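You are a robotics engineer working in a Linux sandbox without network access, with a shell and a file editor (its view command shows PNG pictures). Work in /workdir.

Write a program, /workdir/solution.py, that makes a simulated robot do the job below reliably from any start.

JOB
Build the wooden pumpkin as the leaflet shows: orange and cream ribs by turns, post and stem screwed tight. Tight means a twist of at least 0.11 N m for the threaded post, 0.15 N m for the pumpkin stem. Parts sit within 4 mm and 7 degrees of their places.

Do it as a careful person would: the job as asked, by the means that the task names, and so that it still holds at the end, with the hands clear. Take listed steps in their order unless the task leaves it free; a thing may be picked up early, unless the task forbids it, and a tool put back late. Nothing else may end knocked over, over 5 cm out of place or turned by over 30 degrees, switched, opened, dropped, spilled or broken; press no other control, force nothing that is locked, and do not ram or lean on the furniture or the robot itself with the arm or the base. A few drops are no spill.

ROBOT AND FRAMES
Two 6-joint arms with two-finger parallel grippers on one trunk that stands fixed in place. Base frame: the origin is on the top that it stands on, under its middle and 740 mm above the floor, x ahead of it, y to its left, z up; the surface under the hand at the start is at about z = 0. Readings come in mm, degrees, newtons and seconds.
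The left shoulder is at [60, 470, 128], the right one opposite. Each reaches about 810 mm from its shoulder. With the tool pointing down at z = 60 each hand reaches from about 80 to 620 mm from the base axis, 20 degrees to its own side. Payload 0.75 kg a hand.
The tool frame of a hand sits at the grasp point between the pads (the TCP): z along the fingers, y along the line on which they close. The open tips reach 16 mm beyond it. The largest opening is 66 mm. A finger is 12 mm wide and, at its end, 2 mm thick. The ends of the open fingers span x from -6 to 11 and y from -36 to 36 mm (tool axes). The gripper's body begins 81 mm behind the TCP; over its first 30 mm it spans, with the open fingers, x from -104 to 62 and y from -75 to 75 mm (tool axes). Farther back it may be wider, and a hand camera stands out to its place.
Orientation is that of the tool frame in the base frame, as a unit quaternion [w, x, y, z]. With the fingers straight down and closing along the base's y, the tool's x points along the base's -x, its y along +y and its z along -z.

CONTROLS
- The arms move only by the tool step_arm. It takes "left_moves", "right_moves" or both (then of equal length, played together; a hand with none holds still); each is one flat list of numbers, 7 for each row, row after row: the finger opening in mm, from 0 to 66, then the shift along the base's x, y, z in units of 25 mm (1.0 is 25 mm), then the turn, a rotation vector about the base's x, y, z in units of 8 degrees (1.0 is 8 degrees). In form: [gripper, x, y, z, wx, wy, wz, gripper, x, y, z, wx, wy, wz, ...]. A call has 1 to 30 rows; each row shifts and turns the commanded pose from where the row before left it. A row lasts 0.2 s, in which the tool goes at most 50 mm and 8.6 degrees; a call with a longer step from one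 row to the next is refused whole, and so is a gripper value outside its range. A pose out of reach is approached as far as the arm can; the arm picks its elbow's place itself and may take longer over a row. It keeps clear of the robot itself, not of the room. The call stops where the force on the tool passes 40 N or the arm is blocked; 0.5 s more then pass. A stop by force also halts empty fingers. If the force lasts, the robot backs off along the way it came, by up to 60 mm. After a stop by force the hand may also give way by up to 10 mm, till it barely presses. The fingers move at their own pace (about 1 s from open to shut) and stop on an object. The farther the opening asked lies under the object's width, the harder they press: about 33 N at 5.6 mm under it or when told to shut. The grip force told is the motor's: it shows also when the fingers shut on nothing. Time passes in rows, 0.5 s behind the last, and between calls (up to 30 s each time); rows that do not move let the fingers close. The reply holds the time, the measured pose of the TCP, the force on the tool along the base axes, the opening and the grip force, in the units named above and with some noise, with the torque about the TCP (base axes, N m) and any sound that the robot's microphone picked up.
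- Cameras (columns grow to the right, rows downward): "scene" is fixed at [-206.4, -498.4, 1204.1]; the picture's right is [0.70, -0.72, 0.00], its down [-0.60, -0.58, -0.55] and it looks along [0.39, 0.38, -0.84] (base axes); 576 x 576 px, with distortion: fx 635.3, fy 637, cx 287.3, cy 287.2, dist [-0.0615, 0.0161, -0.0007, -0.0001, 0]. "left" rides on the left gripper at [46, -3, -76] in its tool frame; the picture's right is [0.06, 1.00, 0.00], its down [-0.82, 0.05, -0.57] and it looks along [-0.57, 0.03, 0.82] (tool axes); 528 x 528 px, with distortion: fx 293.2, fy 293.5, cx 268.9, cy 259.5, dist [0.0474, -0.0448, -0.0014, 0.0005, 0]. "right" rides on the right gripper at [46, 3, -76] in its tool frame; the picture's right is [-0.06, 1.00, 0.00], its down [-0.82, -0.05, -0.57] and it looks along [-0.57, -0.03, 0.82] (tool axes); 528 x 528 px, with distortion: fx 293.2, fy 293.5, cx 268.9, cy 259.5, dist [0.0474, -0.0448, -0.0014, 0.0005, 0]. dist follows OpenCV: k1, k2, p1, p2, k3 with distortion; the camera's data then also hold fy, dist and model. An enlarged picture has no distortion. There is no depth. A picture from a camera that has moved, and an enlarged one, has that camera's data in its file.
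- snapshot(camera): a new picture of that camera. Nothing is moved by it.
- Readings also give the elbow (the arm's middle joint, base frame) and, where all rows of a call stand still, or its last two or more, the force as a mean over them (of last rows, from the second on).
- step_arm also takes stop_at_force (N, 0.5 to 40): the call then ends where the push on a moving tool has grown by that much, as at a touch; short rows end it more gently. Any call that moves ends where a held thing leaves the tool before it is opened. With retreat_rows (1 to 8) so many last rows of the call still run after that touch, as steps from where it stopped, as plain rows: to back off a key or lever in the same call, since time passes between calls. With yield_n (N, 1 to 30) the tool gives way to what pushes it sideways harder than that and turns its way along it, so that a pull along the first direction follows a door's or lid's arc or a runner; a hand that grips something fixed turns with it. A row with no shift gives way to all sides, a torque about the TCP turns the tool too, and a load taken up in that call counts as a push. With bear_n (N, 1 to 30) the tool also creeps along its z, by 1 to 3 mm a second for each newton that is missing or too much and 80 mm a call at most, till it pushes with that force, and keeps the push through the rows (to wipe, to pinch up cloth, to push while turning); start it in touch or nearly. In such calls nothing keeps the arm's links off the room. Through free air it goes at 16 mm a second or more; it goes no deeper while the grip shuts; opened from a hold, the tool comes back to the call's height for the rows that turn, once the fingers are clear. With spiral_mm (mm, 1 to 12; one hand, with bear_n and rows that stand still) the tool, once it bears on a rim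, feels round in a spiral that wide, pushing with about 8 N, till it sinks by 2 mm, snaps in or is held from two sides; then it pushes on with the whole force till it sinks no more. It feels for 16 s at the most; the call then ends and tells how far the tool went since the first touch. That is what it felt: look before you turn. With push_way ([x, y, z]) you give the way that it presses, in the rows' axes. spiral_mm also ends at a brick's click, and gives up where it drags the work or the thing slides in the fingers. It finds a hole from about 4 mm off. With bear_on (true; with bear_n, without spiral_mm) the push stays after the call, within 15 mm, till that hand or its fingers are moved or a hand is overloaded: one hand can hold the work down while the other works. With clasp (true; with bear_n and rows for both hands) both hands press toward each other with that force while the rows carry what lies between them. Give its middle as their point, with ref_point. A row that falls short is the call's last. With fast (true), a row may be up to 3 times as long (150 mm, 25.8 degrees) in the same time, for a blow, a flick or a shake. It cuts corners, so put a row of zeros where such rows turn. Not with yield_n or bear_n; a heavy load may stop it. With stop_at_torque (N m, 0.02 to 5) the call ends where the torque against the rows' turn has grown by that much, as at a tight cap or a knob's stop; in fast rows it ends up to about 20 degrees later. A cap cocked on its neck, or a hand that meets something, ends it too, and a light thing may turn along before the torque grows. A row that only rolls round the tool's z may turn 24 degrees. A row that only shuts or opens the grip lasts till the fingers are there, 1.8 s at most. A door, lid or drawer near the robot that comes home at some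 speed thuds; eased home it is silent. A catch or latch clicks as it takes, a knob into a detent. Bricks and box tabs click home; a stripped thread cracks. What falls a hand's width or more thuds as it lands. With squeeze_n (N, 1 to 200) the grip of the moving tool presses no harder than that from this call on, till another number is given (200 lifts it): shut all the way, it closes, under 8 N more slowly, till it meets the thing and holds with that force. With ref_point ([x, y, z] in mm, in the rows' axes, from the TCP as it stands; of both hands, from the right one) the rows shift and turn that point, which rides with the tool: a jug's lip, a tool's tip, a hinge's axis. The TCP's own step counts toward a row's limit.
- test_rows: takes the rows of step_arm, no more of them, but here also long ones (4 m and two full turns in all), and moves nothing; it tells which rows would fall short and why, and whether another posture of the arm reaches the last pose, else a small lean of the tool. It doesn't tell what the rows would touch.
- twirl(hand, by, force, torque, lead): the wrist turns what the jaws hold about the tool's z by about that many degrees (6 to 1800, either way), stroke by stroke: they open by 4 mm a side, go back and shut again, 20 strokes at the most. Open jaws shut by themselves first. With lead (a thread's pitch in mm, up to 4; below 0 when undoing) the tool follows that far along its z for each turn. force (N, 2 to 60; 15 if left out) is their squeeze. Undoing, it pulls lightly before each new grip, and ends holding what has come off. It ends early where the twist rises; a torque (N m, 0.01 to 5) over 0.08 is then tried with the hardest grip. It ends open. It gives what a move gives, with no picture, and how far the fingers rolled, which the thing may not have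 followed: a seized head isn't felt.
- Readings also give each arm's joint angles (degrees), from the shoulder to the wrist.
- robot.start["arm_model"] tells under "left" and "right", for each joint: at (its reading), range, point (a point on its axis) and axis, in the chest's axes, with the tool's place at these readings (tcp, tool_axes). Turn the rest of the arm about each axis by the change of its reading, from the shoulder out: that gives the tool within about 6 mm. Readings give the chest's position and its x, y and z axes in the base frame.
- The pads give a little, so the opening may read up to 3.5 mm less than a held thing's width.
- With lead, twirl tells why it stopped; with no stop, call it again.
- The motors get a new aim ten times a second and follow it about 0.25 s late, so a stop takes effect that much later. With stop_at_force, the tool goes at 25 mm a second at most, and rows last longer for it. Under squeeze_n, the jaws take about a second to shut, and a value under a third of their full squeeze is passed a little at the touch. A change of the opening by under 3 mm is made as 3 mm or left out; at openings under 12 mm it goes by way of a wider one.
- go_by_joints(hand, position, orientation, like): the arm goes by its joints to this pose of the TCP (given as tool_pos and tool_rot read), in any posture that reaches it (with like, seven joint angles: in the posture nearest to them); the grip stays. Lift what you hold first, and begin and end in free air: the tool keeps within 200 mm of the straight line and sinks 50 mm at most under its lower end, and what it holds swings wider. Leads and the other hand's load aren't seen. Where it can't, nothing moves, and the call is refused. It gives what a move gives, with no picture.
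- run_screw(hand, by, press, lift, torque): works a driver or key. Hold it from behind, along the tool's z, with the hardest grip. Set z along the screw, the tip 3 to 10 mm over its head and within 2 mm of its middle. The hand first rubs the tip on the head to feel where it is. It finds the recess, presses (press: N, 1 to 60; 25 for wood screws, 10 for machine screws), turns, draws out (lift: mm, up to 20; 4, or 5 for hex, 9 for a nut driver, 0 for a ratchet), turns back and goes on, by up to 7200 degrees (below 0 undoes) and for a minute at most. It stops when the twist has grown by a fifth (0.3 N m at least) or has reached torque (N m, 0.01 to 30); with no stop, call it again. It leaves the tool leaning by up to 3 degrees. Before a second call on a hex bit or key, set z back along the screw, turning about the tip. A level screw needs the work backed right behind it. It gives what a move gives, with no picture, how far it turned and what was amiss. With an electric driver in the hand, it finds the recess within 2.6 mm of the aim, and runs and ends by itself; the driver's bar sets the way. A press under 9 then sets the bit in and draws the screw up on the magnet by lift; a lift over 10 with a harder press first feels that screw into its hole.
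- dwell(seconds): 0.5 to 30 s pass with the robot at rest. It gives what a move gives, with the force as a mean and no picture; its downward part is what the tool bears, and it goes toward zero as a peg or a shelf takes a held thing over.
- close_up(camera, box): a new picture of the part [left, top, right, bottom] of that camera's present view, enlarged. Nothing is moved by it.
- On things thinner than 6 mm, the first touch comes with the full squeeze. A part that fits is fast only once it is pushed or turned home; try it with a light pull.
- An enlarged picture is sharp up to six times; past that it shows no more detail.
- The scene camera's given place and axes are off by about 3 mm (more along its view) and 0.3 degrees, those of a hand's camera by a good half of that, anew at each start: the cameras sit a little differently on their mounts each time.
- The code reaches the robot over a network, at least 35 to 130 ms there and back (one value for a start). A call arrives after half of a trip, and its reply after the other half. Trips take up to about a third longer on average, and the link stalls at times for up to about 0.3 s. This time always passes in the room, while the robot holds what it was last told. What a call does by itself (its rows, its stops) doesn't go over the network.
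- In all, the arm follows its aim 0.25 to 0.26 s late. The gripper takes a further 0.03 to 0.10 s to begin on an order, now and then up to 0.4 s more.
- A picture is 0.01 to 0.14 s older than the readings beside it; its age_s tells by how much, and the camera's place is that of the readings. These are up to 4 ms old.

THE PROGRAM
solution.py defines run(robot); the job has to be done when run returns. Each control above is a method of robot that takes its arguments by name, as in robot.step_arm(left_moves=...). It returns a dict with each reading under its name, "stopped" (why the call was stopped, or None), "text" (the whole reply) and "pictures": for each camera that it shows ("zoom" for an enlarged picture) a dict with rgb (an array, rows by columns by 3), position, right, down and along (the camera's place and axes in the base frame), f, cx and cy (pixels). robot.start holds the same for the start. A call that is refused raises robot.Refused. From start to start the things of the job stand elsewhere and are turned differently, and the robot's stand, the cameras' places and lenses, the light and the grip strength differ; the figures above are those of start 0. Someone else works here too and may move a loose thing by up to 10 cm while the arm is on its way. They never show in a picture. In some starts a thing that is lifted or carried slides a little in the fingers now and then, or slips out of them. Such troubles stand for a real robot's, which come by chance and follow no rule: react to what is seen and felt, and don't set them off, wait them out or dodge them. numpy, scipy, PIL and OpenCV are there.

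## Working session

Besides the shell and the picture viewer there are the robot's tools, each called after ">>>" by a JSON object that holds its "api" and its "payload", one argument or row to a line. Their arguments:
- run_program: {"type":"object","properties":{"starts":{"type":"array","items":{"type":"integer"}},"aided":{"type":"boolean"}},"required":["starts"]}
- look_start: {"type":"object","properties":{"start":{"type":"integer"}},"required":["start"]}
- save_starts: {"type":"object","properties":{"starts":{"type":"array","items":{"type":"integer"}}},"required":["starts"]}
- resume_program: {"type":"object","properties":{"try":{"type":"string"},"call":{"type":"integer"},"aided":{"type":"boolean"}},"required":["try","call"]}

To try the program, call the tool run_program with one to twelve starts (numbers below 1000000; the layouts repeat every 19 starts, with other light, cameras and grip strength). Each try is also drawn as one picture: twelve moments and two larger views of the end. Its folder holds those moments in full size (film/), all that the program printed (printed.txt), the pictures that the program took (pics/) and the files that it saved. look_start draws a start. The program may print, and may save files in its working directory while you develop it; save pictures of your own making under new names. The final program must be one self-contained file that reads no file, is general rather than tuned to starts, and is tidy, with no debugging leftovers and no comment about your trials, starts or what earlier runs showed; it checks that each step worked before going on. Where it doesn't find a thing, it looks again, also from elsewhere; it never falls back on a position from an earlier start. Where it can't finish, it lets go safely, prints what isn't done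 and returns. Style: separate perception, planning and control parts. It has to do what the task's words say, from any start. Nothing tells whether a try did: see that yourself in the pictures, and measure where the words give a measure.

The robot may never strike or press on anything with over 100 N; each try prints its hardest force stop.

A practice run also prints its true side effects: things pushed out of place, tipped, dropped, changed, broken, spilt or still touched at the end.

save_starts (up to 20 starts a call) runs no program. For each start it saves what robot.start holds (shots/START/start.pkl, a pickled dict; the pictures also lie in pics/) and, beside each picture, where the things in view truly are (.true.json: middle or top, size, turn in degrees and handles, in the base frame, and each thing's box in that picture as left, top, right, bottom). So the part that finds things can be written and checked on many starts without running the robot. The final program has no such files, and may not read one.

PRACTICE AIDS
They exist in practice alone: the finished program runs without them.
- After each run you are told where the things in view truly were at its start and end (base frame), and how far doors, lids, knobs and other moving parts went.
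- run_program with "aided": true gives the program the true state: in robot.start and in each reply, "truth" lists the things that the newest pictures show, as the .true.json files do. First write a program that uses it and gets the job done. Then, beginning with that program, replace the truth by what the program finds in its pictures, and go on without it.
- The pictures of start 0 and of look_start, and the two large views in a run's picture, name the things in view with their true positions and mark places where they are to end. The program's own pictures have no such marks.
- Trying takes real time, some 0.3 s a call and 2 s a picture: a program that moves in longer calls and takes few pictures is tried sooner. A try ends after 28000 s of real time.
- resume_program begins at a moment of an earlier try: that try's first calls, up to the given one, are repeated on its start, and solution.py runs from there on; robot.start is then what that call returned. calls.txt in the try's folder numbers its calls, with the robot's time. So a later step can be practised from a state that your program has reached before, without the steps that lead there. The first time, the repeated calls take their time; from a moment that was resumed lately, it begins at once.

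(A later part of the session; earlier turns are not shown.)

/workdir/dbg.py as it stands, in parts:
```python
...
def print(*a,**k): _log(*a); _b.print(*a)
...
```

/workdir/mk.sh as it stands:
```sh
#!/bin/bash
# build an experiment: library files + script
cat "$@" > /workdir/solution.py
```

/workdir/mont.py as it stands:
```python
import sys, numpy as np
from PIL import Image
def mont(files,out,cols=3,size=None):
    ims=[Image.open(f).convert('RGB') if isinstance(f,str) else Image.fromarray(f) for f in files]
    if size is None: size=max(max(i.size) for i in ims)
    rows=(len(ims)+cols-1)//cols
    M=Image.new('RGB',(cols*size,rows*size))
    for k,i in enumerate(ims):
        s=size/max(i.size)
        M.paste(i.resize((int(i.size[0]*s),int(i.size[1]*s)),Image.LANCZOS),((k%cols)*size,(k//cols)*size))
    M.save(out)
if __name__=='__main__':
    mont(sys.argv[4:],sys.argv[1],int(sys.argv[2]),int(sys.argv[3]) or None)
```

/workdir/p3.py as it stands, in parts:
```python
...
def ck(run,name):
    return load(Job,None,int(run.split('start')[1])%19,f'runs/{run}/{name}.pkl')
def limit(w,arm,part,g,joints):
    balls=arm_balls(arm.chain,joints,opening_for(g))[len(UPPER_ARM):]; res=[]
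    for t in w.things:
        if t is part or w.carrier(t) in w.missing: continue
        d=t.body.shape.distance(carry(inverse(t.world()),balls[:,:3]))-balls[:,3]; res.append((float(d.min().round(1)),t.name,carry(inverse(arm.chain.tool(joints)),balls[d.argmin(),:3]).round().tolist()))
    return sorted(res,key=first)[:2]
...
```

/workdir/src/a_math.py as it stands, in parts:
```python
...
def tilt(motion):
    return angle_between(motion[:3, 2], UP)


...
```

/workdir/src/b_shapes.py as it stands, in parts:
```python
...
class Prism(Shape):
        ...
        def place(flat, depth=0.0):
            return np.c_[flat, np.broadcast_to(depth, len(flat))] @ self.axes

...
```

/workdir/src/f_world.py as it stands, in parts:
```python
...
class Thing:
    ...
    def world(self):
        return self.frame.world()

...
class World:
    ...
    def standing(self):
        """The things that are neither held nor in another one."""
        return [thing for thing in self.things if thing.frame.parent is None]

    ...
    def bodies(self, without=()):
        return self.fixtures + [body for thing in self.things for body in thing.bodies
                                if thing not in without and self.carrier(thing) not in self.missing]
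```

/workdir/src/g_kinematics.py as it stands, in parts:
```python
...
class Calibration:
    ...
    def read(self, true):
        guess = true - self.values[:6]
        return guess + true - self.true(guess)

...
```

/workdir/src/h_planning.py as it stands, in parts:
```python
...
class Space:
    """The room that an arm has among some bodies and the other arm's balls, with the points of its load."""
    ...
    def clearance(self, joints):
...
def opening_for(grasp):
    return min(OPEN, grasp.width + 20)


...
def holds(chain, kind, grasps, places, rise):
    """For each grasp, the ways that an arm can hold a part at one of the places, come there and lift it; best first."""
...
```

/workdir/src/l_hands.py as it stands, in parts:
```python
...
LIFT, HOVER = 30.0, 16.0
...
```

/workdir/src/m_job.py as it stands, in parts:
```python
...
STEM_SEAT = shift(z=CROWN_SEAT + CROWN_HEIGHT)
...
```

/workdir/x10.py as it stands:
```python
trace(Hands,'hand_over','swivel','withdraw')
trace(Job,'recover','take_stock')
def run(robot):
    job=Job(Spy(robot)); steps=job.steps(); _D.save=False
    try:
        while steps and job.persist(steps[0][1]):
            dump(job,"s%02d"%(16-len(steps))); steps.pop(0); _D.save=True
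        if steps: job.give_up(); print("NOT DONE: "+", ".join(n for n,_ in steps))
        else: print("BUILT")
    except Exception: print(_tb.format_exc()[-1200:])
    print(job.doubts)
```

>>> {"api": "run_program", "payload": {
  "starts": [101,102,103]
}}

```text
start 101: the program ran to its end; ended at 1049 s after 829 calls; force stops 0; side effects: none; picture: runs/046_start101/film.png
truly, at the start (base frame, mm): round pumpkin base middle [229.0, -83.0, 19.0], turned -93.0 degrees; orange rib middle [371.0, 407.0, 78.0], turned -157.0 degrees; cream rib middle [406.0, 326.0, 78.0], turned -157.0 degrees; orange rib middle [389.0, 367.0, 78.0], turned -157.0 degrees; cream rib middle [441.0, -277.0, 78.0], turned -141.0 degrees; orange rib middle [414.0, -243.0, 78.0], turned -141.0 degrees; cream rib middle [424.0, 286.0, 78.0], turned -157.0 degrees; orange rib middle [469.0, -311.0, 78.0], turned -141.0 degrees; cream rib middle [497.0, -345.0, 78.0], turned -141.0 degrees; green crown middle [233.0, 145.0, 11.0], turned -88.0 degrees; wooden leaf middle [214.0, -294.0, 43.0], turned -149.0 degrees; wooden leaf middle [236.0, -332.0, 43.0], turned -149.0 degrees; threaded post middle [435.0, 243.0, 81.0], turned 113.0 degrees; pumpkin stem middle [245.0, -214.0, 22.0], turned 88.0 degrees; short rib rack middle [450.0, -298.0, 11.0], turned -51.0 degrees; long rib rack middle [400.0, 324.0, 11.0], turned -67.0 degrees
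truly, at the end (base frame, mm): round pumpkin base middle [229.0, -83.0, 19.0], turned -93.0 degrees; orange rib middle [226.0, -146.0, 80.0], turned -93.0 degrees; cream rib middle [183.0, -127.0, 80.0], turned -138.0 degrees; orange rib middle [232.0, -20.0, 80.0], turned 87.0 degrees; cream rib middle [187.0, -36.0, 80.0], turned 132.0 degrees; orange rib middle [292.0, -86.0, 80.0], turned -2.0 degrees; cream rib middle [276.0, -41.0, 80.0], turned 42.0 degrees; orange rib middle [166.0, -77.0, 80.0], turned 177.0 degrees; cream rib middle [271.0, -130.0, 80.0], turned -48.0 degrees; green crown middle [229.0, -84.0, 153.0], turned 0.0 degrees; wooden leaf middle [214.0, -294.0, 43.0], turned -149.0 degrees; wooden leaf middle [236.0, -332.0, 43.0], turned -149.0 degrees; threaded post middle [229.0, -83.0, 99.0], turned -99.0 degrees; pumpkin stem middle [245.0, -214.0, 22.0], turned 88.0 degrees; turkey wing middle [267.0, 820.0, 27.0], turned -180.0 degrees; long rib rack middle [398.0, 324.0, 11.0], turned -66.0 degrees
Trouble: no hand can take the stem to its place.
Trouble: no hand can take the stem to its place.
Trouble: no hand can take the stem to its place.
Trouble: no hand can take the stem to its place.
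Trouble: no hand can take the stem to its place.
Trouble: no hand can take the stem to its place.
Trouble: no hand can take the stem to its place.
Not done: the stem, lining up the crown, leaf 1, leaf 2, the last look.

start 102: the program ran to its end; ended at 1484 s after 1250 calls; force stops 0; side effects: none; picture: runs/046_start102/film.png
truly, at the start (base frame, mm): round pumpkin base middle [260.0, -73.0, 19.0], turned -82.0 degrees; orange rib middle [352.0, 451.0, 78.0], turned 178.0 degrees; cream rib middle [348.0, 363.0, 78.0], turned 178.0 degrees; orange rib middle [350.0, 407.0, 78.0], turned 178.0 degrees; cream rib middle [477.0, -283.0, 78.0], turned -151.0 degrees; orange rib middle [455.0, -244.0, 78.0], turned -151.0 degrees; cream rib middle [346.0, 319.0, 78.0], turned 178.0 degrees; orange rib middle [498.0, -321.0, 78.0], turned -151.0 degrees; cream rib middle [520.0, -359.0, 78.0], turned -151.0 degrees; green crown middle [154.0, 123.0, 11.0], turned -98.0 degrees; wooden leaf middle [246.0, -310.0, 43.0], turned -177.0 degrees; wooden leaf middle [248.0, -354.0, 43.0], turned -177.0 degrees; threaded post middle [338.0, 276.0, 81.0], turned 88.0 degrees; pumpkin stem middle [102.0, -202.0, 22.0], turned 74.0 degrees; long rib rack middle [341.0, 364.0, 11.0], turned -92.0 degrees; leaf block middle [270.0, -331.0, 11.0], turned -87.0 degrees
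truly, at the end (base frame, mm): round pumpkin base middle [257.0, -75.0, 19.0], turned -81.0 degrees; orange rib middle [247.0, -13.0, 80.0], turned 99.0 degrees; cream rib middle [294.0, -24.0, 80.0], turned 54.0 degrees; orange rib middle [268.0, -138.0, 80.0], turned -80.0 degrees; cream rib middle [309.0, -112.0, 80.0], turned -36.0 degrees; orange rib middle [195.0, -85.0, 80.0], turned -171.0 degrees; cream rib middle [204.0, -40.0, 80.0], turned 144.0 degrees; orange rib middle [320.0, -65.0, 80.0], turned 9.0 degrees; cream rib middle [221.0, -127.0, 80.0], turned -126.0 degrees; green crown middle [257.0, -76.0, 153.0], turned -78.0 degrees; wooden leaf middle [266.0, -119.0, 184.0], turned -78.0 degrees; wooden leaf middle [248.0, -33.0, 184.0], turned 102.0 degrees; threaded post middle [257.0, -75.0, 99.0], turned -156.0 degrees; pumpkin stem middle [257.0, -75.0, 186.0], turned 59.0 degrees; leaf pane middle [280.0, -939.0, 66.0], turned 0.0 degrees; leaf pane middle [280.0, -987.0, 66.0], turned 0.0 degrees
The pumpkin is built.

start 103: the program ran to its end; ended at 1381 s after 1190 calls; force stops 0; side effects: none; picture: runs/046_start103/film.png
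truly, at the start (base frame, mm): round pumpkin base middle [234.0, -21.0, 19.0], turned -101.0 degrees; orange rib middle [495.0, 357.0, 78.0], turned 141.0 degrees; cream rib middle [439.0, 289.0, 78.0], turned 141.0 degrees; orange rib middle [467.0, 323.0, 78.0], turned 141.0 degrees; cream rib middle [458.0, -331.0, 78.0], turned 152.0 degrees; orange rib middle [479.0, -292.0, 78.0], turned 152.0 degrees; cream rib middle [411.0, 255.0, 78.0], turned 141.0 degrees; orange rib middle [437.0, -370.0, 78.0], turned 152.0 degrees; cream rib middle [417.0, -409.0, 78.0], turned 152.0 degrees; green crown middle [257.0, 188.0, 11.0], turned -102.0 degrees; wooden leaf middle [229.0, -328.0, 43.0], turned -165.0 degrees; threaded post middle [378.0, 225.0, 81.0], turned 51.0 degrees; pumpkin stem middle [228.0, -178.0, 22.0], turned 64.0 degrees; long rib rack middle [434.0, 293.0, 11.0], turned -129.0 degrees; leaf block middle [245.0, -301.0, 11.0], turned -75.0 degrees; pumpkin leaflet middle [692.0, -77.0, 133.0], turned -92.0 degrees
truly, at the end (base frame, mm): round pumpkin base middle [233.0, -22.0, 19.0], turned -101.0 degrees; orange rib middle [198.0, 31.0, 80.0], turned 124.0 degrees; cream rib middle [245.0, 40.0, 80.0], turned 79.0 degrees; orange rib middle [286.0, 14.0, 80.0], turned 34.0 degrees; cream rib middle [296.0, -34.0, 80.0], turned -11.0 degrees; orange rib middle [269.0, -74.0, 80.0], turned -56.0 degrees; cream rib middle [171.0, -10.0, 80.0], turned 169.0 degrees; orange rib middle [181.0, -57.0, 80.0], turned -146.0 degrees; cream rib middle [222.0, -84.0, 80.0], turned -101.0 degrees; green crown middle [233.0, -21.0, 153.0], turned 122.0 degrees; wooden leaf middle [256.0, -59.0, 184.0], turned -58.0 degrees; wooden leaf middle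 [209.0, 16.0, 184.0], turned 122.0 degrees; threaded post middle [233.0, -22.0, 99.0], turned 157.0 degrees; pumpkin stem middle [233.0, -22.0, 186.0], turned 80.0 degrees; short rib rack middle [439.0, -348.0, 11.0], turned -119.0 degrees; turkey wing middle [267.0, 820.0, 27.0], turned -180.0 degrees
The pumpkin is built.
```

View /workdir/runs/046_start101/film.png

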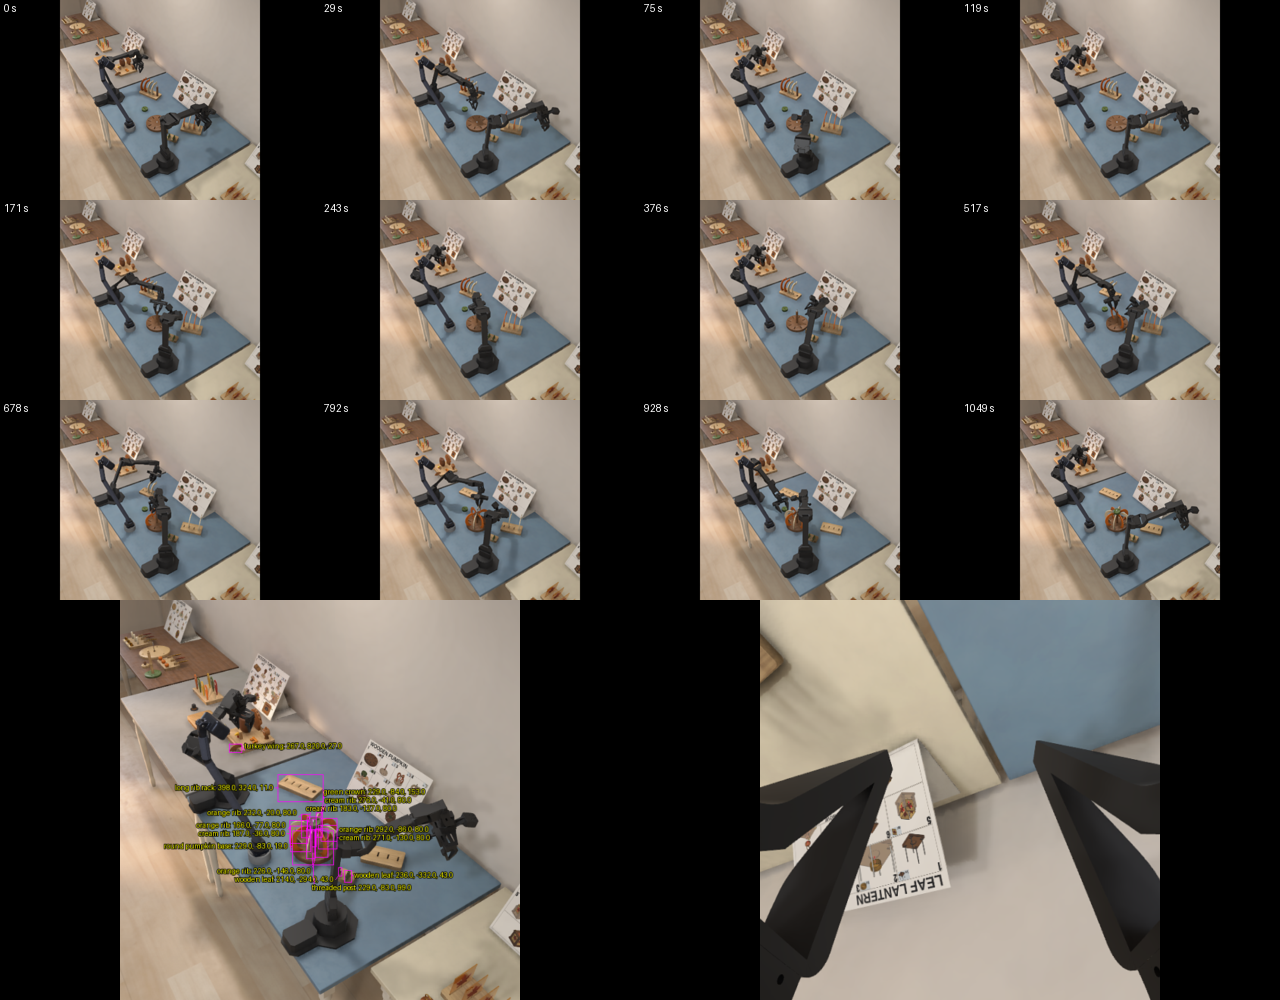

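```bash
cd /workdir && cat p3.py p9.py; ls runs/045_start6/*.pkl; grep -E "ROUTE stem|TRUE pumpkin stem" runs/045_start6/log.txt | cut -c1-200; ls runs | tr '\n' ' ' | tail -c 1500
```

```text
exec(open('p1.py').read().split("if __name__")[0])
_s=say; exec(open('dbg.py').read().split("def dump")[1].split("_creep=")[0].join(["def dump",""]))
import pickle as _pickle
class Spy:
    def __init__(s,r): pass
def ck(run,name):
    return load(Job,None,int(run.split('start')[1])%19,f'runs/{run}/{name}.pkl')
def limit(w,arm,part,g,joints):
    balls=arm_balls(arm.chain,joints,opening_for(g))[len(UPPER_ARM):]; res=[]
    for t in w.things:
        if t is part or w.carrier(t) in w.missing: continue
        d=t.body.shape.distance(carry(inverse(t.world()),balls[:,:3]))-balls[:,3]; res.append((float(d.min().round(1)),t.name,carry(inverse(arm.chain.tool(joints)),balls[d.argmin(),:3]).round().tolist()))
    return sorted(res,key=first)[:2]
if __name__=='__main__':
    c=ck('038_start5','s06'); w=c.world
    for r in w.ribs:
        if r in w.mounted: continue
        print(r.name,r.holder.name,round(bearing((w.base.world()@c.shares[r])[:3,0])),[round(float(c.planner.direct(r,[w.base.world()@s]).cost),1) for s in RIB_SEATS])
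    print([round(bearing((w.base.world()@s)[:3,0])) for s in RIB_SEATS],[ (r.name,round(bearing(r.world()[:3,0]))) for r in w.mounted])
    r=[r for r in w.ribs if r not in w.mounted][0]; k=r.kind
    for arm in c.arms:
        picks=holds(arm.chain,k,k.grasps,[r.world()],LIFT); puts=holds(arm.chain,k,k.grasps,[w.base.world()@c.shares[r]],32)
        for g,a,b in zip(k.grasps,picks,puts):
            if a and b: print(arm.side,g.place[:3,3],round(180-tilt(g.place)),round(a[0].cost,1),round(b[0].cost,1),limit(w,arm,r,g,a[0].joints[0])[:1],limit(w,arm,r,g,b[0].joints[0]))
exec(open('p8.py').read().split("if __name__=='__main__':\n    good")[0])
print(len(RIB_KIND.grasps),len(LEAF_KIND.grasps))
ok=[]; rng=np.random.default_rng(5)
for k,(c,part,true) in enumerate(cases(int(sys.argv[1]))):
    w=c.world; w.missing.remove(part)
    if k%2 or part.kind.flips[1:]:
        bodies=w.bodies(without=[part]); mid=carry(true,part.body.shape.middle)
        while True:
            rest=part.kind.rests[rng.integers(len(part.kind.rests))]; true=shift(*(mid-carry(rest,part.body.shape.middle))[:2]+rng.normal(size=2)*60)@rest
            if min(b.shape.distance(carry(inverse(b.world()),carry(true,part.kind.points))).min() for b in bodies)>0: break
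    part.frame.put(true)
    seat={RIB_KIND:lambda:w.base.world()@(c.shares or c.share_seats())[part],LEAF_KIND:lambda:w.crown.world()@LEAF_SEATS[0],STEM_KIND:lambda:w.post.world()@STEM_SEAT,CROWN_KIND:lambda:w.post.world()@shift(z=CROWN_SEAT),POST_KIND:lambda:w.base.world()}[part.kind]()
    t=time.time()
    try: r=[(l.arm.side,round(float(l.cost),1),l.grasp.width) for l in c.planner.route(part,[seat],None)]
    except Trouble as e: r=None
    ok.append(r is not None); mid=carry(true,part.body.shape.middle)
    print(k,part.name,mid.round(),round(tilt(true)),'from base',round(length(mid[:2]-w.base.world()[:2,3])),f'{time.time()-t:.0f}s',r,flush=True)
print(np.mean(ok))
runs/045_start6/creeps.pkl
runs/045_start6/s00.pkl
runs/045_start6/s01.pkl
runs/045_start6/s02.pkl
runs/045_start6/s03.pkl
runs/045_start6/s04.pkl
runs/045_start6/s05.pkl
runs/045_start6/s06.pkl
runs/045_start6/s07.pkl
runs/045_start6/s08.pkl
runs/045_start6/s09.pkl
runs/045_start6/s10.pkl
runs/045_start6/s11.pkl
runs/045_start6/s12.pkl
runs/045_start6/s13.pkl
runs/045_start6/s14.pkl
runs/045_start6/s15.pkl
[  0     0s cpu   0]       TRUE pumpkin stem (245, -214, 22, 88, 0)
[1145  1353s cpu  96]    ROUTE stem [('right', 2.0, [0.0, 0.0, 25.0], 30)]
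[1159  1375s cpu  96]       TRUE pumpkin stem (243, -215, 22, 92, 0)
[1160  1376s cpu  96]       TRUE pumpkin stem (244, -215, 26, 92, 1)
[1161  1377s cpu  96]       TRUE pumpkin stem (243, -215, 28, 92, 1)
[1162  1378s cpu  96]       TRUE pumpkin stem (243, -214, 30, 92, 1)
[1163  1379s cpu  96]       TRUE pumpkin stem (243, -215, 34, 92, 1)
[1164  1380s cpu  96]       TRUE pumpkin stem (241, -216, 36, 92, 1)
[1165  1381s cpu  96]       TRUE pumpkin stem (241, -216, 49, 91, 1)
[1166  1388s cpu  96]       TRUE pumpkin stem (242, -215, 50, 92, 1)
[1167  1393s cpu  97]       TRUE pumpkin stem (231, -83, 210, 140, 1)
[1172  1400s cpu  97]       TRUE pumpkin stem (231, -82, 205, 139, 1)
[1173  1401s cpu  97]       TRUE pumpkin stem (231, -83, 202, 140, 1)
[1179  1405s cpu  98]       TRUE pumpkin stem (230, -82, 200, 140, 1)
[1182  1408s cpu  98]       TRUE pumpkin stem (229, -82, 195, 140, 1)
[1183  1408s cpu  98]       TRUE pumpkin stem (230, -82, 192, 140, 1)
[1228  1460s cpu 101]       TRUE pumpkin stem (230, -82, 191, 137, 0)
[1229  1461s cpu 101]       TRUE pumpkin stem (230, -82, 191, 133, 0)
[1230  1462s cpu 101]       TRUE pumpkin stem (230, -82, 191, 129, 0)
[1231  1463s cpu 101]       TRUE pumpkin stem (230, -82, 190, 109, 0)
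[1232  1464s cpu 101]       TRUE pumpkin stem (230, -82, 190, 89, 0)
[1233  1465s cpu 101]       TRUE pumpkin stem (230, -82, 190, 70, 0)
[1234  1466s cpu 101]       TRUE pumpkin stem (230, -82, 190, 49, 0)
[1235  1467s cpu 101]       TRUE pumpkin stem (230, -82, 190, 30, 0)
[1236  1469s cpu 101]       TRUE pumpkin stem (230, -82, 190, 10, 0)
[1237  1470s cpu 101]       TRUE pumpkin stem (230, -82, 190, -10, 0)
[1238  1471s cpu 101]       TRUE pumpkin stem (230, -82, 190, -29, 0)
[1239  1472s cpu 101]       TRUE pumpkin stem (230, -82, 190, -49, 0)
[1240  1473s cpu 101]       TRUE pumpkin stem (230, -82, 190, -69, 0)
[1241  1475s cpu 101]       TRUE pumpkin stem (230, -82, 190, -87, 0)
[1242  1476s cpu 101]       TRUE pumpkin stem (229, -82, 190, -103, 0)
[1243  1477s cpu 101]       TRUE pumpkin stem (229, -82, 190, -122, 0)
[1244  1478s cpu 101]       TRUE pumpkin stem (229, -82, 190, -141, 0)
[1245  1480s cpu 101]       TRUE pumpkin stem (229, -82, 190, -160, 0)
[1246  1480s cpu 101]       TRUE pumpkin stem (229, -82, 190, -168, 0)
[1255  1491s cpu 102]       TRUE pumpkin stem (230, -82, 189, -172, 0)
[1256  1492s cpu 102]       TRUE pumpkin stem (230, -82, 189, -175, 0)
[1257  1492s cpu 102]       TRUE pumpkin stem (230, -82, 189, -180, 0)
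[1258  1494s cpu 102]       TRUE pumpkin stem (229, -82, 189, 160, 0)
[1259  1495s cpu 102]       TRUE pumpkin stem (229, -82, 189, 140, 0)
[1260  1496s cpu 102]       TRUE pumpkin stem (230, -82, 189, 120, 0)
[1261  1497s cpu 102]       TRUE pumpkin stem (230, -82, 189, 100, 0)
[1262  1498s cpu 102]       TRUE pumpkin stem (230, -82, 189, 80, 0)
[1263  1499s cpu 102]       TRUE pumpkin stem (230, -82, 189, 60, 0)
[1264  1500s cpu 102]       TRUE pumpkin stem (230, -82, 189, 40, 0)
[1265  1502s cpu 102]       TRUE pumpkin stem (230, -82, 189, 20, 0)
[1266  1503s cpu 102]       TRUE pumpkin stem (230, -82, 189, 0, 0)
[1267  1504s cpu 102]       TRUE pumpkin stem (230, -82, 189, -20, 0)
[1268  1505s cpu 102]       TRUE pumpkin stem (229, -82, 189, -40, 0)
[1269  1506s cpu 102]       TRUE pumpkin stem (230, -82, 189, -60, 0)
[1270  1507s cpu 102]       TRUE pumpkin stem (230, -82, 189, -80, 0)
[1271  1509s cpu 102]       TRUE pumpkin stem (229, -82, 189, -100, 0)
[1272  1510s cpu 102]       TRUE pumpkin stem (229, -82, 188, -120, 0)
[1273  1511s cpu 102]       TRUE pumpkin stem (229, -82, 188, -129, 0)
[1284  1523s cpu 102]       TRUE pumpkin stem (230, -82, 188, -130, 0)
[1285  1524s cpu 102]       TRUE pumpkin stem (229, -82, 188, -133, 0)
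[1286  1525s cpu 102]       TRUE pumpkin stem (229, -82, 188, -138, 0)
[1287  1526s cpu 102]       TRUE pumpkin stem (229, -82, 188, -142, 0)
[1288  1527s cpu 102]       TRUE pumpkin stem (229, -82, 188, -162, 0)
[1289  1528s cpu 102]       TRUE pumpkin stem (229, -82, 188, 178, 0)
[1290  1529s cpu 102]       TRUE pumpkin stem (229, -82, 188, 157, 0)
[1291  1530s cpu 102]       TRUE pumpkin stem (229, -82, 188, 137, 0)
[1292  1531s cpu 102]       TRUE pumpkin stem (229, -82, 188, 117, 0)
[1293  1532s cpu 102]       TRUE pumpkin stem (229, -82, 188, 97, 0)
[1294  1534s cpu 102]       TRUE pumpkin stem (229, -82, 188, 77, 0)
[1295  1535s cpu 102]       TRUE pumpkin stem (229, -82, 188, 57, 0)
[1296  1536s cpu 102]       TRUE pumpkin stem (229, -82, 188, 37, 0)
[1297  1537s cpu 102]       TRUE pumpkin stem (229, -82, 188, 17, 0)
[1298  1538s cpu 102]       TRUE pumpkin stem (229, -82, 188, -3, 0)
[1299  1540s cpu 102]       TRUE pumpkin stem (229, -82, 188, -23, 0)
[1300  1541s cpu 102]       TRUE pumpkin stem (230, -83, 188, -43, 0)
[1301  1542s cpu 102]       TRUE pumpkin stem (230, -84, 187, -63, 0)
[1302  1543s cpu 102]       TRUE pumpkin stem (230, -84, 187, -83, 0)
[1303  1544s cpu 102]       TRUE pumpkin stem (230, -84, 187, -91, 0)
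[1313  1556s cpu 103]       TRUE pumpkin stem (231, -83, 187, -95, 0)
[1314  1556s cpu 103]       TRUE pumpkin stem (231, -83, 187, -99, 0)
[1315  1557s cpu 103]       TRUE pumpkin stem (231, -83, 187, -103, 0)
[1316  1558s cpu 103]       TRUE pumpkin stem (231, -83, 187, -123, 0)
[1317  1560s cpu 103]       TRUE pumpkin stem (231, -83, 187, -143, 0)
[1318  1561s cpu 103]       TRUE pumpkin stem (231, -83, 187, -163, 0)
[1319  1562s cpu 103]       TRUE pumpkin stem (231, -83, 187, 176, 0)
[1320  1563s cpu 103]       TRUE pumpkin stem (231, -83, 187, 156, 0)
[1321  1564s cpu 103]       TRUE pumpkin stem (231, -83, 187, 136, 0)
[1322  1565s cpu 103]       TRUE pumpkin stem (231, -83, 187, 116, 0)
[1323  1566s cpu 103]       TRUE pumpkin stem (231, -83, 187, 95, 0)
[1324  1568s cpu 103]       TRUE pumpkin stem (230, -84, 187, 75, 0)
[1325  1569s cpu 103]       TRUE pumpkin stem (230, -84, 187, 55, 0)
[1326  1570s cpu 103]       TRUE pumpkin stem (231, -84, 186, 34, 0)
[1327  1571s cpu 103]       TRUE pumpkin stem (230, -84, 186, 14, 0)
[1328  1572s cpu 103]       TRUE pumpkin stem (231, -84, 186, -6, 0)
[1329  1574s cpu 103]       TRUE pumpkin stem (230, -84, 186, -26, 0)
[1330  1575s cpu 103]       TRUE pumpkin stem (230, -84, 186, -46, 0)
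[1331  1576s cpu 103]       TRUE pumpkin stem (230, -84, 186, -55, 0)
[1337  1583s cpu 104]       TRUE pumpkin stem (230, -84, 186, -56, 0)
[1339  1585s cpu 104]       TRUE pumpkin stem (231, -83, 186, -60, 0)
[1340  1586s cpu 104]       TRUE pumpkin stem (230, -83, 186, -64, 0)
[1341  1587s cpu 104]       TRUE pumpkin stem (231, -83, 186, -68, 0)
[1342  1588s cpu 104]       TRUE pumpkin stem (231, -83, 186, -88, 0)
[1343  1589s cpu 104]       TRUE pumpkin stem (231, -83, 186, -108, 0)
[1344  1590s cpu 104]       TRUE pumpkin stem (231, -83, 186, -128, 0)
[1345  1592s cpu 104]       TRUE pumpkin stem (231, -83, 186, -149, 0)
[1346  1593s cpu 104]       TRUE pumpkin stem (231, -83, 186, -168, 0)
[1347  1594s cpu 104]       TRUE pumpkin stem (231, -83, 186, 171, 0)
[1348  1595s cpu 104]       TRUE pumpkin stem (231, -83, 186, 152, 0)
[1349  1596s cpu 104]       TRUE pumpkin stem (231, -83, 186, 132, 0)
[1350  1597s cpu 104]       TRUE pumpkin stem (231, -83, 186, 129, 0)
[1351  1598s cpu 104]       TRUE pumpkin stem (231, -83, 186, 125, 0)
002_start1 003_start1 004_start1 005_start1 006_start1 007_start1 008_start1 009_start2 009_start5 010_start2 011_start2 012_start2 013_start1 014_start1 015_start1 016_start1 017_start1 018_start1 019_start1 020_start1 021_start1 022_start1 023_start1 024_start1 025_start1 026_start1 027_start1 028_start1 029_start0 029_start2 029_start3 029_start4 030_start0 030_start2 030_start3 030_start4 030_start5 030_start6 031_start10 031_start11 031_start12 031_start4 031_start6 031_start7 031_start8 031_start9 032_start0 032_start4 032_start6 032_start7 033_start0 033_start10 033_start4 033_start7 033_start8 033_start9 034_start7 035_start7 036_start10 037_start10 038_start1 038_start2 038_start3 038_start5 039_start2 040_start0 040_start1 040_start10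 040_start4 041_start11 041_start12 041_start13 041_start14 041_start15 041_start16 041_start17 041_start18 042_start10 042_start13 042_start16 042_start17 042_start18 042_start7 043_start16 043_start2 043_start3 044_start5 044_start6 044_start8 044_start9 045_start5 045_start6 045_start8 045_start9 046_start101 046_start102 046_start103 
```

```bash
cd /workdir && ./mk.sh src/[a-y]_*.py dbg.py x10.py
```

```text
(no output)
```

>>> {"api": "run_program", "payload": {
  "starts": [101],
  "aided": true
}}

```text
start 101: the program ran to its end; ended at 1115 s after 866 calls; force stops 0; side effects: none; picture: runs/047_start101/film.png
truly, at the start (base frame, mm): round pumpkin base middle [229.0, -83.0, 19.0], turned -93.0 degrees; orange rib middle [371.0, 407.0, 78.0], turned -157.0 degrees; cream rib middle [406.0, 326.0, 78.0], turned -157.0 degrees; orange rib middle [389.0, 367.0, 78.0], turned -157.0 degrees; cream rib middle [441.0, -277.0, 78.0], turned -141.0 degrees; orange rib middle [414.0, -243.0, 78.0], turned -141.0 degrees; cream rib middle [424.0, 286.0, 78.0], turned -157.0 degrees; orange rib middle [469.0, -311.0, 78.0], turned -141.0 degrees; cream rib middle [497.0, -345.0, 78.0], turned -141.0 degrees; green crown middle [233.0, 145.0, 11.0], turned -88.0 degrees; wooden leaf middle [214.0, -294.0, 43.0], turned -149.0 degrees; wooden leaf middle [236.0, -332.0, 43.0], turned -149.0 degrees; threaded post middle [435.0, 243.0, 81.0], turned 113.0 degrees; pumpkin stem middle [245.0, -214.0, 22.0], turned 88.0 degrees; short rib rack middle [450.0, -298.0, 11.0], turned -51.0 degrees; long rib rack middle [400.0, 324.0, 11.0], turned -67.0 degrees
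truly, at the end (base frame, mm): round pumpkin base middle [229.0, -82.0, 19.0], turned -93.0 degrees; orange rib middle [232.0, -19.0, 80.0], turned 87.0 degrees; cream rib middle [182.0, -125.0, 80.0], turned -138.0 degrees; orange rib middle [226.0, -146.0, 80.0], turned -93.0 degrees; cream rib middle [187.0, -35.0, 80.0], turned 132.0 degrees; orange rib middle [292.0, -86.0, 80.0], turned -3.0 degrees; cream rib middle [276.0, -40.0, 80.0], turned 42.0 degrees; orange rib middle [166.0, -79.0, 80.0], turned 177.0 degrees; cream rib middle [272.0, -129.0, 80.0], turned -48.0 degrees; green crown middle [229.0, -82.0, 153.0], turned 0.0 degrees; wooden leaf middle [214.0, -294.0, 43.0], turned -149.0 degrees; wooden leaf middle [236.0, -332.0, 43.0], turned -149.0 degrees; threaded post middle [229.0, -82.0, 99.0], turned -117.0 degrees; pumpkin stem middle [245.0, -214.0, 22.0], turned 88.0 degrees; turkey wing middle [267.0, 820.0, 27.0], turned -180.0 degrees; long rib rack middle [397.0, 324.0, 11.0], turned -66.0 degrees
Trouble: no hand can take the stem to its place.
Trouble: no hand can take the stem to its place.
Trouble: no hand can take the stem to its place.
Trouble: no hand can take the stem to its place.
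Trouble: no hand can take the stem to its place.
Trouble: no hand can take the stem to its place.
Trouble: no hand can take the stem to its place.
NOT DONE: the stem, lining up the crown, leaf 1, leaf 2, the last look
[]
```

```bash
cd /workdir && cat > p10.py <<'EOF'
exec(open('p3.py').read().split("if __name__=='__main__':\n    c=ck")[0])
import sys
for run in sys.argv[1:]:
    import glob
    c=ck(run,'s11'); w=c.world
    print(run,[ (t.name,t.world()[:3,3].round().tolist()) for t in w.standing()],[t.name for t in w.missing])
    part=w.stem;k=part.kind
    for arm in c.arms:
        picks=holds(arm.chain,k,k.grasps,[part.world()],LIFT); puts=holds(arm.chain,k,k.grasps,[w.post.world()@STEM_SEAT],27)
        for g,a,b in zip(k.grasps,picks,puts):
            if a:
                rooms=[(limit(w,arm,part,g,h.joints[0])[0],round(float(h.cost),1)) for h in a]
                sp=Space(arm.chain,opening_for(g),w.bodies(without=[part]),())
                cl=[sp.clearance(h.joints[:2]).min() for h in a]
                print(arm.side,g.place[:3,3],round(180-tilt(g.place)),len(a),len(b),round(max(cl),1),rooms[int(np.argmax(cl))])
EOF
python3 p10.py 047_start101 045_start6 | cut -c1-400
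```

```text
Traceback (most recent call last):
  File "/workdir/p10.py", line 5, in <module>
    c=ck(run,'s11'); w=c.world
  File "<string>", line 7, in ck
  File "<string>", line 10, in load
FileNotFoundError: [Errno 2] No such file or directory: 'runs/047_start101/s11.pkl'
```

```bash
cd /workdir && ls runs/047_start101/*.pkl; sed -i "s/'s11'/'s10'/" p10.py; python3 p10.py 047_start101 045_start6 | cut -c1-400
```

```text
runs/047_start101/creeps.pkl
runs/047_start101/s00.pkl
runs/047_start101/s01.pkl
runs/047_start101/s02.pkl
runs/047_start101/s03.pkl
runs/047_start101/s04.pkl
runs/047_start101/s05.pkl
runs/047_start101/s06.pkl
runs/047_start101/s07.pkl
runs/047_start101/s08.pkl
runs/047_start101/s09.pkl
runs/047_start101/s10.pkl
047_start101 [('base', [224.0, -103.0, 24.0]), ('long rack', [392.0, 304.0, -0.0]), ('short rack', [439.0, -320.0, -0.0]), ('leaf block', [240.0, -320.0, -0.0]), ('stem', [231.0, -358.0, 7.0])] []
right [ 0.  0. 25.] 10 6 23 -26.8 ((-15.2, 'leaf block', [-9.0, -29.0, -17.0]), 3.0)
right [ 0.  0. 25.] 10 7 22 -51.6 ((-28.6, 'short rack', [-8.0, 0.0, -122.0]), 2.2)
right [ 0.  0. 25.] 20 9 16 -19.5 ((-11.5, 'leaf block', [5.0, -23.0, 15.0]), 1.7)
right [ 0.  0. 25.] 20 10 17 -37.3 ((-31.2, 'short rack', [-58.0, 0.0, -124.0]), 0.6)
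right [ 0.  0. 25.] 30 11 11 -12.0 ((-12.0, 'leaf block', [5.0, -23.0, 14.0]), 1.5)
right [ 0.  0. 25.] 30 12 11 -31.5 ((-31.5, 'short rack', [-89.0, 10.0, -113.0]), 0.2)
right [ 7.  0. 14.] 45 12 9 -9.4 ((-9.4, 'leaf block', [5.0, -24.0, 14.0]), 1.4)
right [ 7.  0. 14.] 45 13 9 -9.5 ((-9.5, 'short rack', [-89.0, -10.0, -113.0]), 0.1)
right [ 7.  0. 14.] 60 13 6 -11.0 ((-11.0, 'leaf', [-11.0, -32.0, -28.0]), 1.4)
right [ 7.  0. 14.] 60 14 6 -11.0 ((-11.0, 'leaf', [11.0, 32.0, -28.0]), 0.1)
right [ 7.  0. 14.] 75 13 7 -10.8 ((-7.4, 'leaf', [-8.0, -28.0, -8.0]), 1.1)
right [ 7.  0. 14.] 75 14 7 -10.8 ((-7.4, 'leaf', [8.0, 28.0, -8.0]), 0.3)
right [ 7.  0. 14.] 90 13 7 -10.9 ((-7.9, 'leaf', [-9.0, -30.0, -17.0]), 1.0)
right [ 7.  0. 14.] 90 13 6 -10.9 ((-7.9, 'leaf', [9.0, 30.0, -17.0]), 0.5)
right [ 7.  0. 14.] 105 10 6 -11.1 ((-9.9, 'leaf', [-9.0, -30.0, -17.0]), 1.0)
right [ 7.  0. 14.] 105 10 5 -11.1 ((-9.9, 'leaf', [9.0, 30.0, -17.0]), 0.9)
right [ 7.  0. 14.] 120 7 5 -22.7 ((-15.0, 'leaf block', [-8.0, -28.0, -8.0]), 2.1)
right [ 7.  0. 14.] 120 7 3 -10.5 ((-9.4, 'leaf', [0.0, 30.0, -17.0]), 2.2)
right [ 7.  0. 14.] 135 5 0 -52.9 ((-9.0, 'leaf', [-9.0, -30.0, -17.0]), 2.4)
right [ 7.  0. 14.] 135 5 0 -19.9 ((-9.0, 'leaf', [-0.0, 32.0, -28.0]), 5.2)
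045_start6 [('base', [232.0, -77.0, 24.0]), ('long rack', [398.0, 330.0, 0.0]), ('short rack', [451.0, -295.0, -0.0]), ('leaf block', [249.0, -296.0, -0.0]), ('stem', [247.0, -209.0, 0.0])] []
left [ 7.  0. 14.] 45 2 5 -40.5 ((-40.5, 'orange rib', [-0.0, 0.0, -170.0]), 2.4)
left [ 7.  0. 14.] 45 2 5 -40.5 ((-40.5, 'orange rib', [0.0, 0.0, -170.0]), 1.7)
left [ 7.  0. 14.] 60 1 4 -47.2 ((-47.2, 'cream rib', [0.0, 3.0, -204.0]), 1.9)
left [ 7.  0. 14.] 60 1 4 -47.2 ((-47.2, 'cream rib', [-0.0, -3.0, -204.0]), 1.9)
left [ 7.  0. 14.] 75 2 5 -65.7 ((-40.9, 'cream rib', [2.0, 3.0, -204.0]), 2.2)
left [ 7.  0. 14.] 75 2 5 -40.9 ((-40.9, 'cream rib', [-2.0, -3.0, -204.0]), 2.9)
left [ 7.  0. 14.] 90 2 6 -98.0 ((-53.9, 'base', [3.0, 2.0, -203.0]), 3.9)
left [ 7.  0. 14.] 90 2 5 -53.9 ((-53.9, 'base', [-3.0, -2.0, -203.0]), 5.0)
right [ 0.  0. 25.] 0 22 22 -4.7 ((-4.7, 'cream rib', [-15.0, 63.0, -88.0]), 0.5)
right [ 0.  0. 25.] 0 22 22 -4.7 ((-4.7, 'cream rib', [-15.0, 63.0, -88.0]), 0.5)
right [ 0.  0. 25.] 10 23 23 -1.6 ((-1.6, 'orange rib', [15.0, -38.0, -59.0]), 1.3)
right [ 0.  0. 25.] 10 22 22 -5.8 ((-5.8, 'cream rib', [-15.0, -63.0, -88.0]), 0.6)
right [ 0.  0. 25.] 20 24 16 1.6 ((1.6, 'leaf', [-89.0, 10.0, -113.0]), 1.5)
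right [ 0.  0. 25.] 20 22 17 -3.0 ((-3.0, 'leaf', [49.0, 0.0, -81.0]), 0.9)
right [ 0.  0. 25.] 30 18 11 6.1 ((6.1, 'cream rib', [13.0, 63.0, -88.0]), 0.3)
right [ 0.  0. 25.] 30 16 11 4.9 ((4.9, 'cream rib', [-15.0, -63.0, -88.0]), 1.1)
right [ 7.  0. 14.] 45 15 9 -9.8 ((-9.8, 'leaf block', [-9.0, -30.0, -17.0]), 0.3)
right [ 7.  0. 14.] 45 13 9 -5.7 ((-5.7, 'leaf block', [9.0, 30.0, -17.0]), 1.4)
right [ 7.  0. 14.] 60 16 6 -29.6 ((-13.1, 'leaf block', [-11.0, -32.0, -28.0]), 0.3)
right [ 7.  0. 14.] 60 11 6 -6.8 ((-6.8, 'cream rib', [-15.0, -38.0, -88.0]), 1.6)
right [ 7.  0. 14.] 75 10 7 -65.7 ((-20.7, 'leaf block', [-15.0, -63.0, -88.0]), 0.4)
right [ 7.  0. 14.] 75 6 7 -26.4 ((-19.5, 'leaf block', [15.0, 38.0, -59.0]), 1.9)
right [ 7.  0. 14.] 90 7 7 -98.0 ((-24.8, 'short rack', [5.0, -2.0, -199.0]), 0.4)
right [ 7.  0. 14.] 90 5 6 -49.0 ((-24.8, 'short rack', [-5.0, 2.0, -199.0]), 2.6)
right [ 7.  0. 14.] 105 6 6 -135.1 ((-24.8, 'leaf block', [13.0, -63.0, -88.0]), 1.2)
right [ 7.  0. 14.] 105 4 5 -89.8 ((-26.7, 'leaf block', [-15.0, 13.0, -88.0]), 4.2)
```

```bash
cd /workdir && grep -nE "confirm|SPOT|take_stock|CHECKPOINT s00" runs/047_start101/log.txt | head -40 | cut -c1-200; ls runs/047_start101/pics | head -80 | grep -v json | tr '\n' ' '
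```

```text
7:[  7     8s cpu  10]    confirm ['scene'] base 0.92  [ 222.75 -102.96   24.  ] 0
9:[  8     8s cpu  13]    confirm ['scene'] long rack 0.94  [393.89 302.05  -0.  ] 0
11:[  9     8s cpu  14]    confirm ['scene'] short rack 0.76  [ 445.71 -318.41   -0.  ] 0
20:[ 10     8s cpu  15]    confirm ['scene'] stem 0.55  [ 230.52 -358.13    7.45] 84
21:[ 10     8s cpu  15]    SPOT scene stem  [ 251. -349.   10.] 84 true ([245.0, -214.0, 22.0], 0, [0.0, 44.0])
25:[ 11     8s cpu  15]    confirm ['scene'] leaf block 0.58  [ 239.61 -320.23   -0.  ] 0
48:[ 12     8s cpu  16]    confirm ['scene'] crown 0.91  [226.98 124.29  -0.  ] 0
49:[ 12     8s cpu  16]    SPOT scene crown  [227. 124.  10.] 0 true ([233.0, 145.0, 11.0], 0, [0.0, 21.0])
112:[ 44   120s cpu  19] take_stock
114:[ 45   120s cpu  20]    confirm ['scene'] long rack 0.94  [394.57 302.88  -0.  ] 0
117:[ 46   120s cpu  20]    confirm ['scene'] crown 0.9  [227.28 124.9   -0.  ] 0
118:[ 46   120s cpu  20] CHECKPOINT s00 call 46
488:[845  1108s cpu  61] take_stock
490:[846  1108s cpu  61]    confirm ['scene'] base 0.9  [ 223.25 -103.71   24.  ] 0
492:[847  1108s cpu  61]    confirm ['scene'] long rack 0.95  [392.11 302.4   -0.  ] 0
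494:[848  1108s cpu  61]    confirm ['scene'] short rack 0.91  [ 438.14 -322.03   -0.  ] 0
499:[848  1108s cpu  62] take_stock
501:[849  1108s cpu  62]    confirm ['scene'] base 0.89  [ 223.2 -103.8   24. ] 0
503:[850  1108s cpu  62]    confirm ['scene'] long rack 0.95  [392.11 302.45  -0.  ] 0
505:[851  1108s cpu  62]    confirm ['scene'] short rack 0.89  [ 438.15 -322.1    -0.  ] 0
510:[851  1108s cpu  62] take_stock
512:[852  1108s cpu  63]    confirm ['scene'] base 0.89  [ 223.19 -103.81   24.  ] 0
514:[853  1108s cpu  63]    confirm ['scene'] long rack 0.95  [392.12 302.46  -0.  ] 0
516:[854  1108s cpu  63]    confirm ['scene'] short rack 0.87  [ 438.14 -322.13   -0.  ] 0
521:[854  1108s cpu  63] take_stock
523:[855  1108s cpu  63]    confirm ['scene'] base 0.89  [ 223.2  -103.84   24.  ] 0
525:[856  1108s cpu  63]    confirm ['scene'] long rack 0.95  [392.1  302.45  -0.  ] 0
527:[857  1108s cpu  64]    confirm ['scene'] short rack 0.88  [ 438.14 -322.1    -0.  ] 0
532:[857  1108s cpu  64] take_stock
534:[858  1108s cpu  64]    confirm ['scene'] base 0.9  [ 223.13 -103.9    24.  ] 0
536:[859  1108s cpu  64]    confirm ['scene'] long rack 0.95  [392.12 302.51  -0.  ] 0
538:[860  1108s cpu  64]    confirm ['scene'] short rack 0.88  [ 438.15 -322.22   -0.  ] 0
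543:[860  1108s cpu  65] take_stock
545:[861  1108s cpu  65]    confirm ['scene'] base 0.89  [ 223.19 -103.84   24.  ] 0
547:[862  1108s cpu  65]    confirm ['scene'] long rack 0.95  [392.13 302.46  -0.  ] 0
549:[863  1108s cpu  65]    confirm ['scene'] short rack 0.87  [ 438.1  -322.11   -0.  ] 0
554:[863  1108s cpu  65] take_stock
556:[864  1108s cpu  66]    confirm ['scene'] base 0.9  [ 223.19 -103.87   24.  ] 0
558:[865  1108s cpu  66]    confirm ['scene'] long rack 0.95  [392.13 302.47  -0.  ] 0
560:[866  1108s cpu  66]    confirm ['scene'] short rack 0.89  [ 438.14 -322.14   -0.  ] 0
000_left.png 000_right.png 000_scene.png 006_scene.png 007_scene.png 008_zoom.png 010_zoom.png 011_zoom.png 012_zoom.png 014_zoom.png 015_zoom.png 018_left.png 022_left.png 024_left.png 027_left.png 029_left.png 032_left.png 038_right.png 041_right.png 043_right.png 048_right.png 053_right.png 057_right.png 059_zoom.png 060_zoom.png 062_zoom.png 064_zoom.png 070_zoom.png 087_zoom.png 088_zoom.png 093_zoom.png 094_zoom.png 095_zoom.png 104_zoom.png 105_zoom.png 106_zoom.png 115_zoom.png 116_zoom.png 117_zoom.png 127_zoom.png 
```

```bash
cd /workdir && d=runs/047_start101/pics; python3 mont.py m.jpg 3 520 $d/006_scene.png $d/007_scene.png $d/012_zoom.png $d/014_zoom.png $d/015_zoom.png $d/059_zoom.png; sed -n 1,50p runs/047_start101/log.txt | cut -c1-170
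```

```text
[  0     0s cpu   0]       TRUE round pumpkin base (229, -83, 19, -93, 0)
[  0     0s cpu   0]       TRUE green crown (233, 145, 11, -88, 0)
[  0     0s cpu   0]       TRUE threaded post (435, 243, 81, 113, 0)
[  0     0s cpu   0]       TRUE pumpkin stem (245, -214, 22, 88, 0)
[  7     8s cpu  10]   fit f0007_1 base:0.92 | base[-2.2 -4.  -0.  -0.   0.  -3.1] cam[  0.   -0.  -22.5   0.   -0.    0. ]
[  7     8s cpu  10]   rims f0007_1 base 576:[0.34 0.49 0.97] 0.91
[  7     8s cpu  10]    confirm ['scene'] base 0.92  [ 222.75 -102.96   24.  ] 0
[  8     8s cpu  13]   fit f0008_2 rack:0.93 rib:0.96 rib:0.94 rib:0.94 rib:0.95 post:0.94 | long rack[ 2.8  4.7 -0.   0.  -0.  -0.4] orange rib[ 0.1 -0.2  0.1  0.2 -0.6 
[  8     8s cpu  13]    confirm ['scene'] long rack 0.94  [393.89 302.05  -0.  ] 0
[  9     8s cpu  14]   fit f0009_3 rack:0.89 rib:0.18 rib:0.88 rib:0.91 rib:0.92 | short rack[ 1.7  2.7 -0.  -0.  -0.  -0.1] orange rib[-0.1 -0.1  0.2  0.5 -0.6  0.3] cre
[  9     8s cpu  14]    confirm ['scene'] short rack 0.76  [ 445.71 -318.41   -0.  ] 0
[ 10     8s cpu  14]   fit f0010_4 stem:0.45 | stem[-0.   2.  -8.2  4.8  0.  -0. ]
[ 10     8s cpu  14]   fit f0010_5 stem:0.53 | stem[ 0.  -3.9 -4.7 -3.5  0.   0. ]
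[ 10     8s cpu  14]   fit f0010_6 stem:0.57 | stem[ 0.  -5.5 -2.7 -1.6  0.  -0. ]
[ 10     8s cpu  15]   fit f0010_7 stem:0.53 | stem[ 0.   1.6  8.9  7.6 -0.  -0. ]
[ 10     8s cpu  15]   fit f0010_8 stem:0.48 | stem[ 0.   5.9  0.7 13.4 -0.   0. ]
[ 10     8s cpu  15]   fit f0010_9 stem:0.58 | stem[ 0.  -0.1 -4.3  0.4 -0.  -0. ]
[ 10     8s cpu  15]   fit f0010_10 stem:0.31 | stem[-0.2 -2.7 -0.   0.   0.  -0.1]
[ 10     8s cpu  15]   fit f0010_11 stem:0.39 | stem[ 0.5  9.7  0.  -0.   0.  -7.5]
[ 10     8s cpu  15]    confirm ['scene'] stem 0.55  [ 230.52 -358.13    7.45] 84
[ 10     8s cpu  15]    SPOT scene stem  [ 251. -349.   10.] 84 true ([245.0, -214.0, 22.0], 0, [0.0, 44.0])
[ 11     8s cpu  15]   fit f0011_12 block:0.81 leaf:0.00 leaf:0.92 | leaf block[ 0.8  5.7 -0.  -0.   0.  -7.1] leaf[-0.1 -0.   0.2  0.2  2.3  0.2]
[ 11     8s cpu  15]   fit f0011_13 block:0.21 leaf:0.30 leaf:0.15 | leaf block[-0.1 -4.5 -0.  -0.  -0.  -3.1] leaf[-0.1 -0.   0.1  0.1 -1.5  0.8] leaf[ 0.  -0.  -0.1 -0.
[ 11     8s cpu  15]   fit f0011_14 block:0.81 leaf:0.00 leaf:0.92 | leaf[-0.1 -0.   0.2  0.2  2.3  0.2]
[ 11     8s cpu  15]    confirm ['scene'] leaf block 0.58  [ 239.61 -320.23   -0.  ] 0
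[ 12     8s cpu  15]   fit f0012_15 crown:0.90 | crown[-7.   0.9  0.   0.  -0.   9. ]
[ 12     8s cpu  15]   rims f0012_15 crown 576:[0.02 0.03 0.86] 0.25
[ 12     8s cpu  15]   fit f0012_16 crown:0.90 | 
[ 12     8s cpu  15]   rims f0012_16 crown 576:[0.97 1.15 1.26] 0.92
[ 12     8s cpu  15]   fit f0012_17 crown:0.69 | crown[-6.9 -1.  -0.   0.   0.  -2.2]
[ 12     8s cpu  15]   rims f0012_17 crown 576:[0.02 0.03 0.06] 0.06
[ 12     8s cpu  15]   fit f0012_18 crown:0.69 | crown[-0.1 -0.  -0.   0.  -0.   2.7]
[ 12     8s cpu  15]   rims f0012_18 crown 576:[0.03 0.06 0.14] 0.18
[ 12     8s cpu  15]   fit f0012_19 crown:0.40 | crown[-5.9 -4.7  0.   0.  -0.   2.9]
[ 12     8s cpu  15]   rims f0012_19 crown 576:[0.03 0.06 1.  ] 0.31
[ 12     8s cpu  15]   fit f0012_20 crown:0.41 | 
[ 12     8s cpu  15]   rims f0012_20 crown 576:[0.96 1.13 1.25] 0.9
[ 12     8s cpu  15]   fit f0012_21 crown:0.42 | crown[ 6.9  9.6  0.  -0.  -0.  23.7]
[ 12     8s cpu  15]   rims f0012_21 crown 576:[0.01 0.03 0.15] 0.18
[ 12     8s cpu  15]   fit f0012_22 crown:0.43 | crown[-0.   0.  -0.  -0.  -0.   5.1]
[ 12     8s cpu  15]   rims f0012_22 crown 576:[0.01 0.03 0.17] 0.19
[ 12     8s cpu  16]   fit f0012_23 crown:0.41 | crown[ 8.7 -0.6  0.  -0.   0.  46.3]
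[ 12     8s cpu  16]   rims f0012_23 crown 576:[0.96 1.14 1.26] 0.9
[ 12     8s cpu  16]   fit f0012_24 crown:0.18 | crown[-0.6  9.5  0.   0.  -0.  14.8]
[ 12     8s cpu  16]   rims f0012_24 crown 576:[0.02 0.04 0.11] 0.18
[ 12     8s cpu  16]   fit f0012_25 crown:0.18 | crown[-0.3 -1.8 -0.   0.   0.   6.9]
[ 12     8s cpu  16]   rims f0012_25 crown 576:[0.02 0.21 0.89] 0.44
[ 12     8s cpu  16]    confirm ['scene'] crown 0.91  [226.98 124.29  -0.  ] 0
[ 12     8s cpu  16]    SPOT scene crown  [227. 124.  10.] 0 true ([233.0, 145.0, 11.0], 0, [0.0, 21.0])
[ 14    30s cpu  16]   fit f0014_26 base:0.90 | cam[ 2.4 11.   1.1  2.3 -0.7 -0.8]
```

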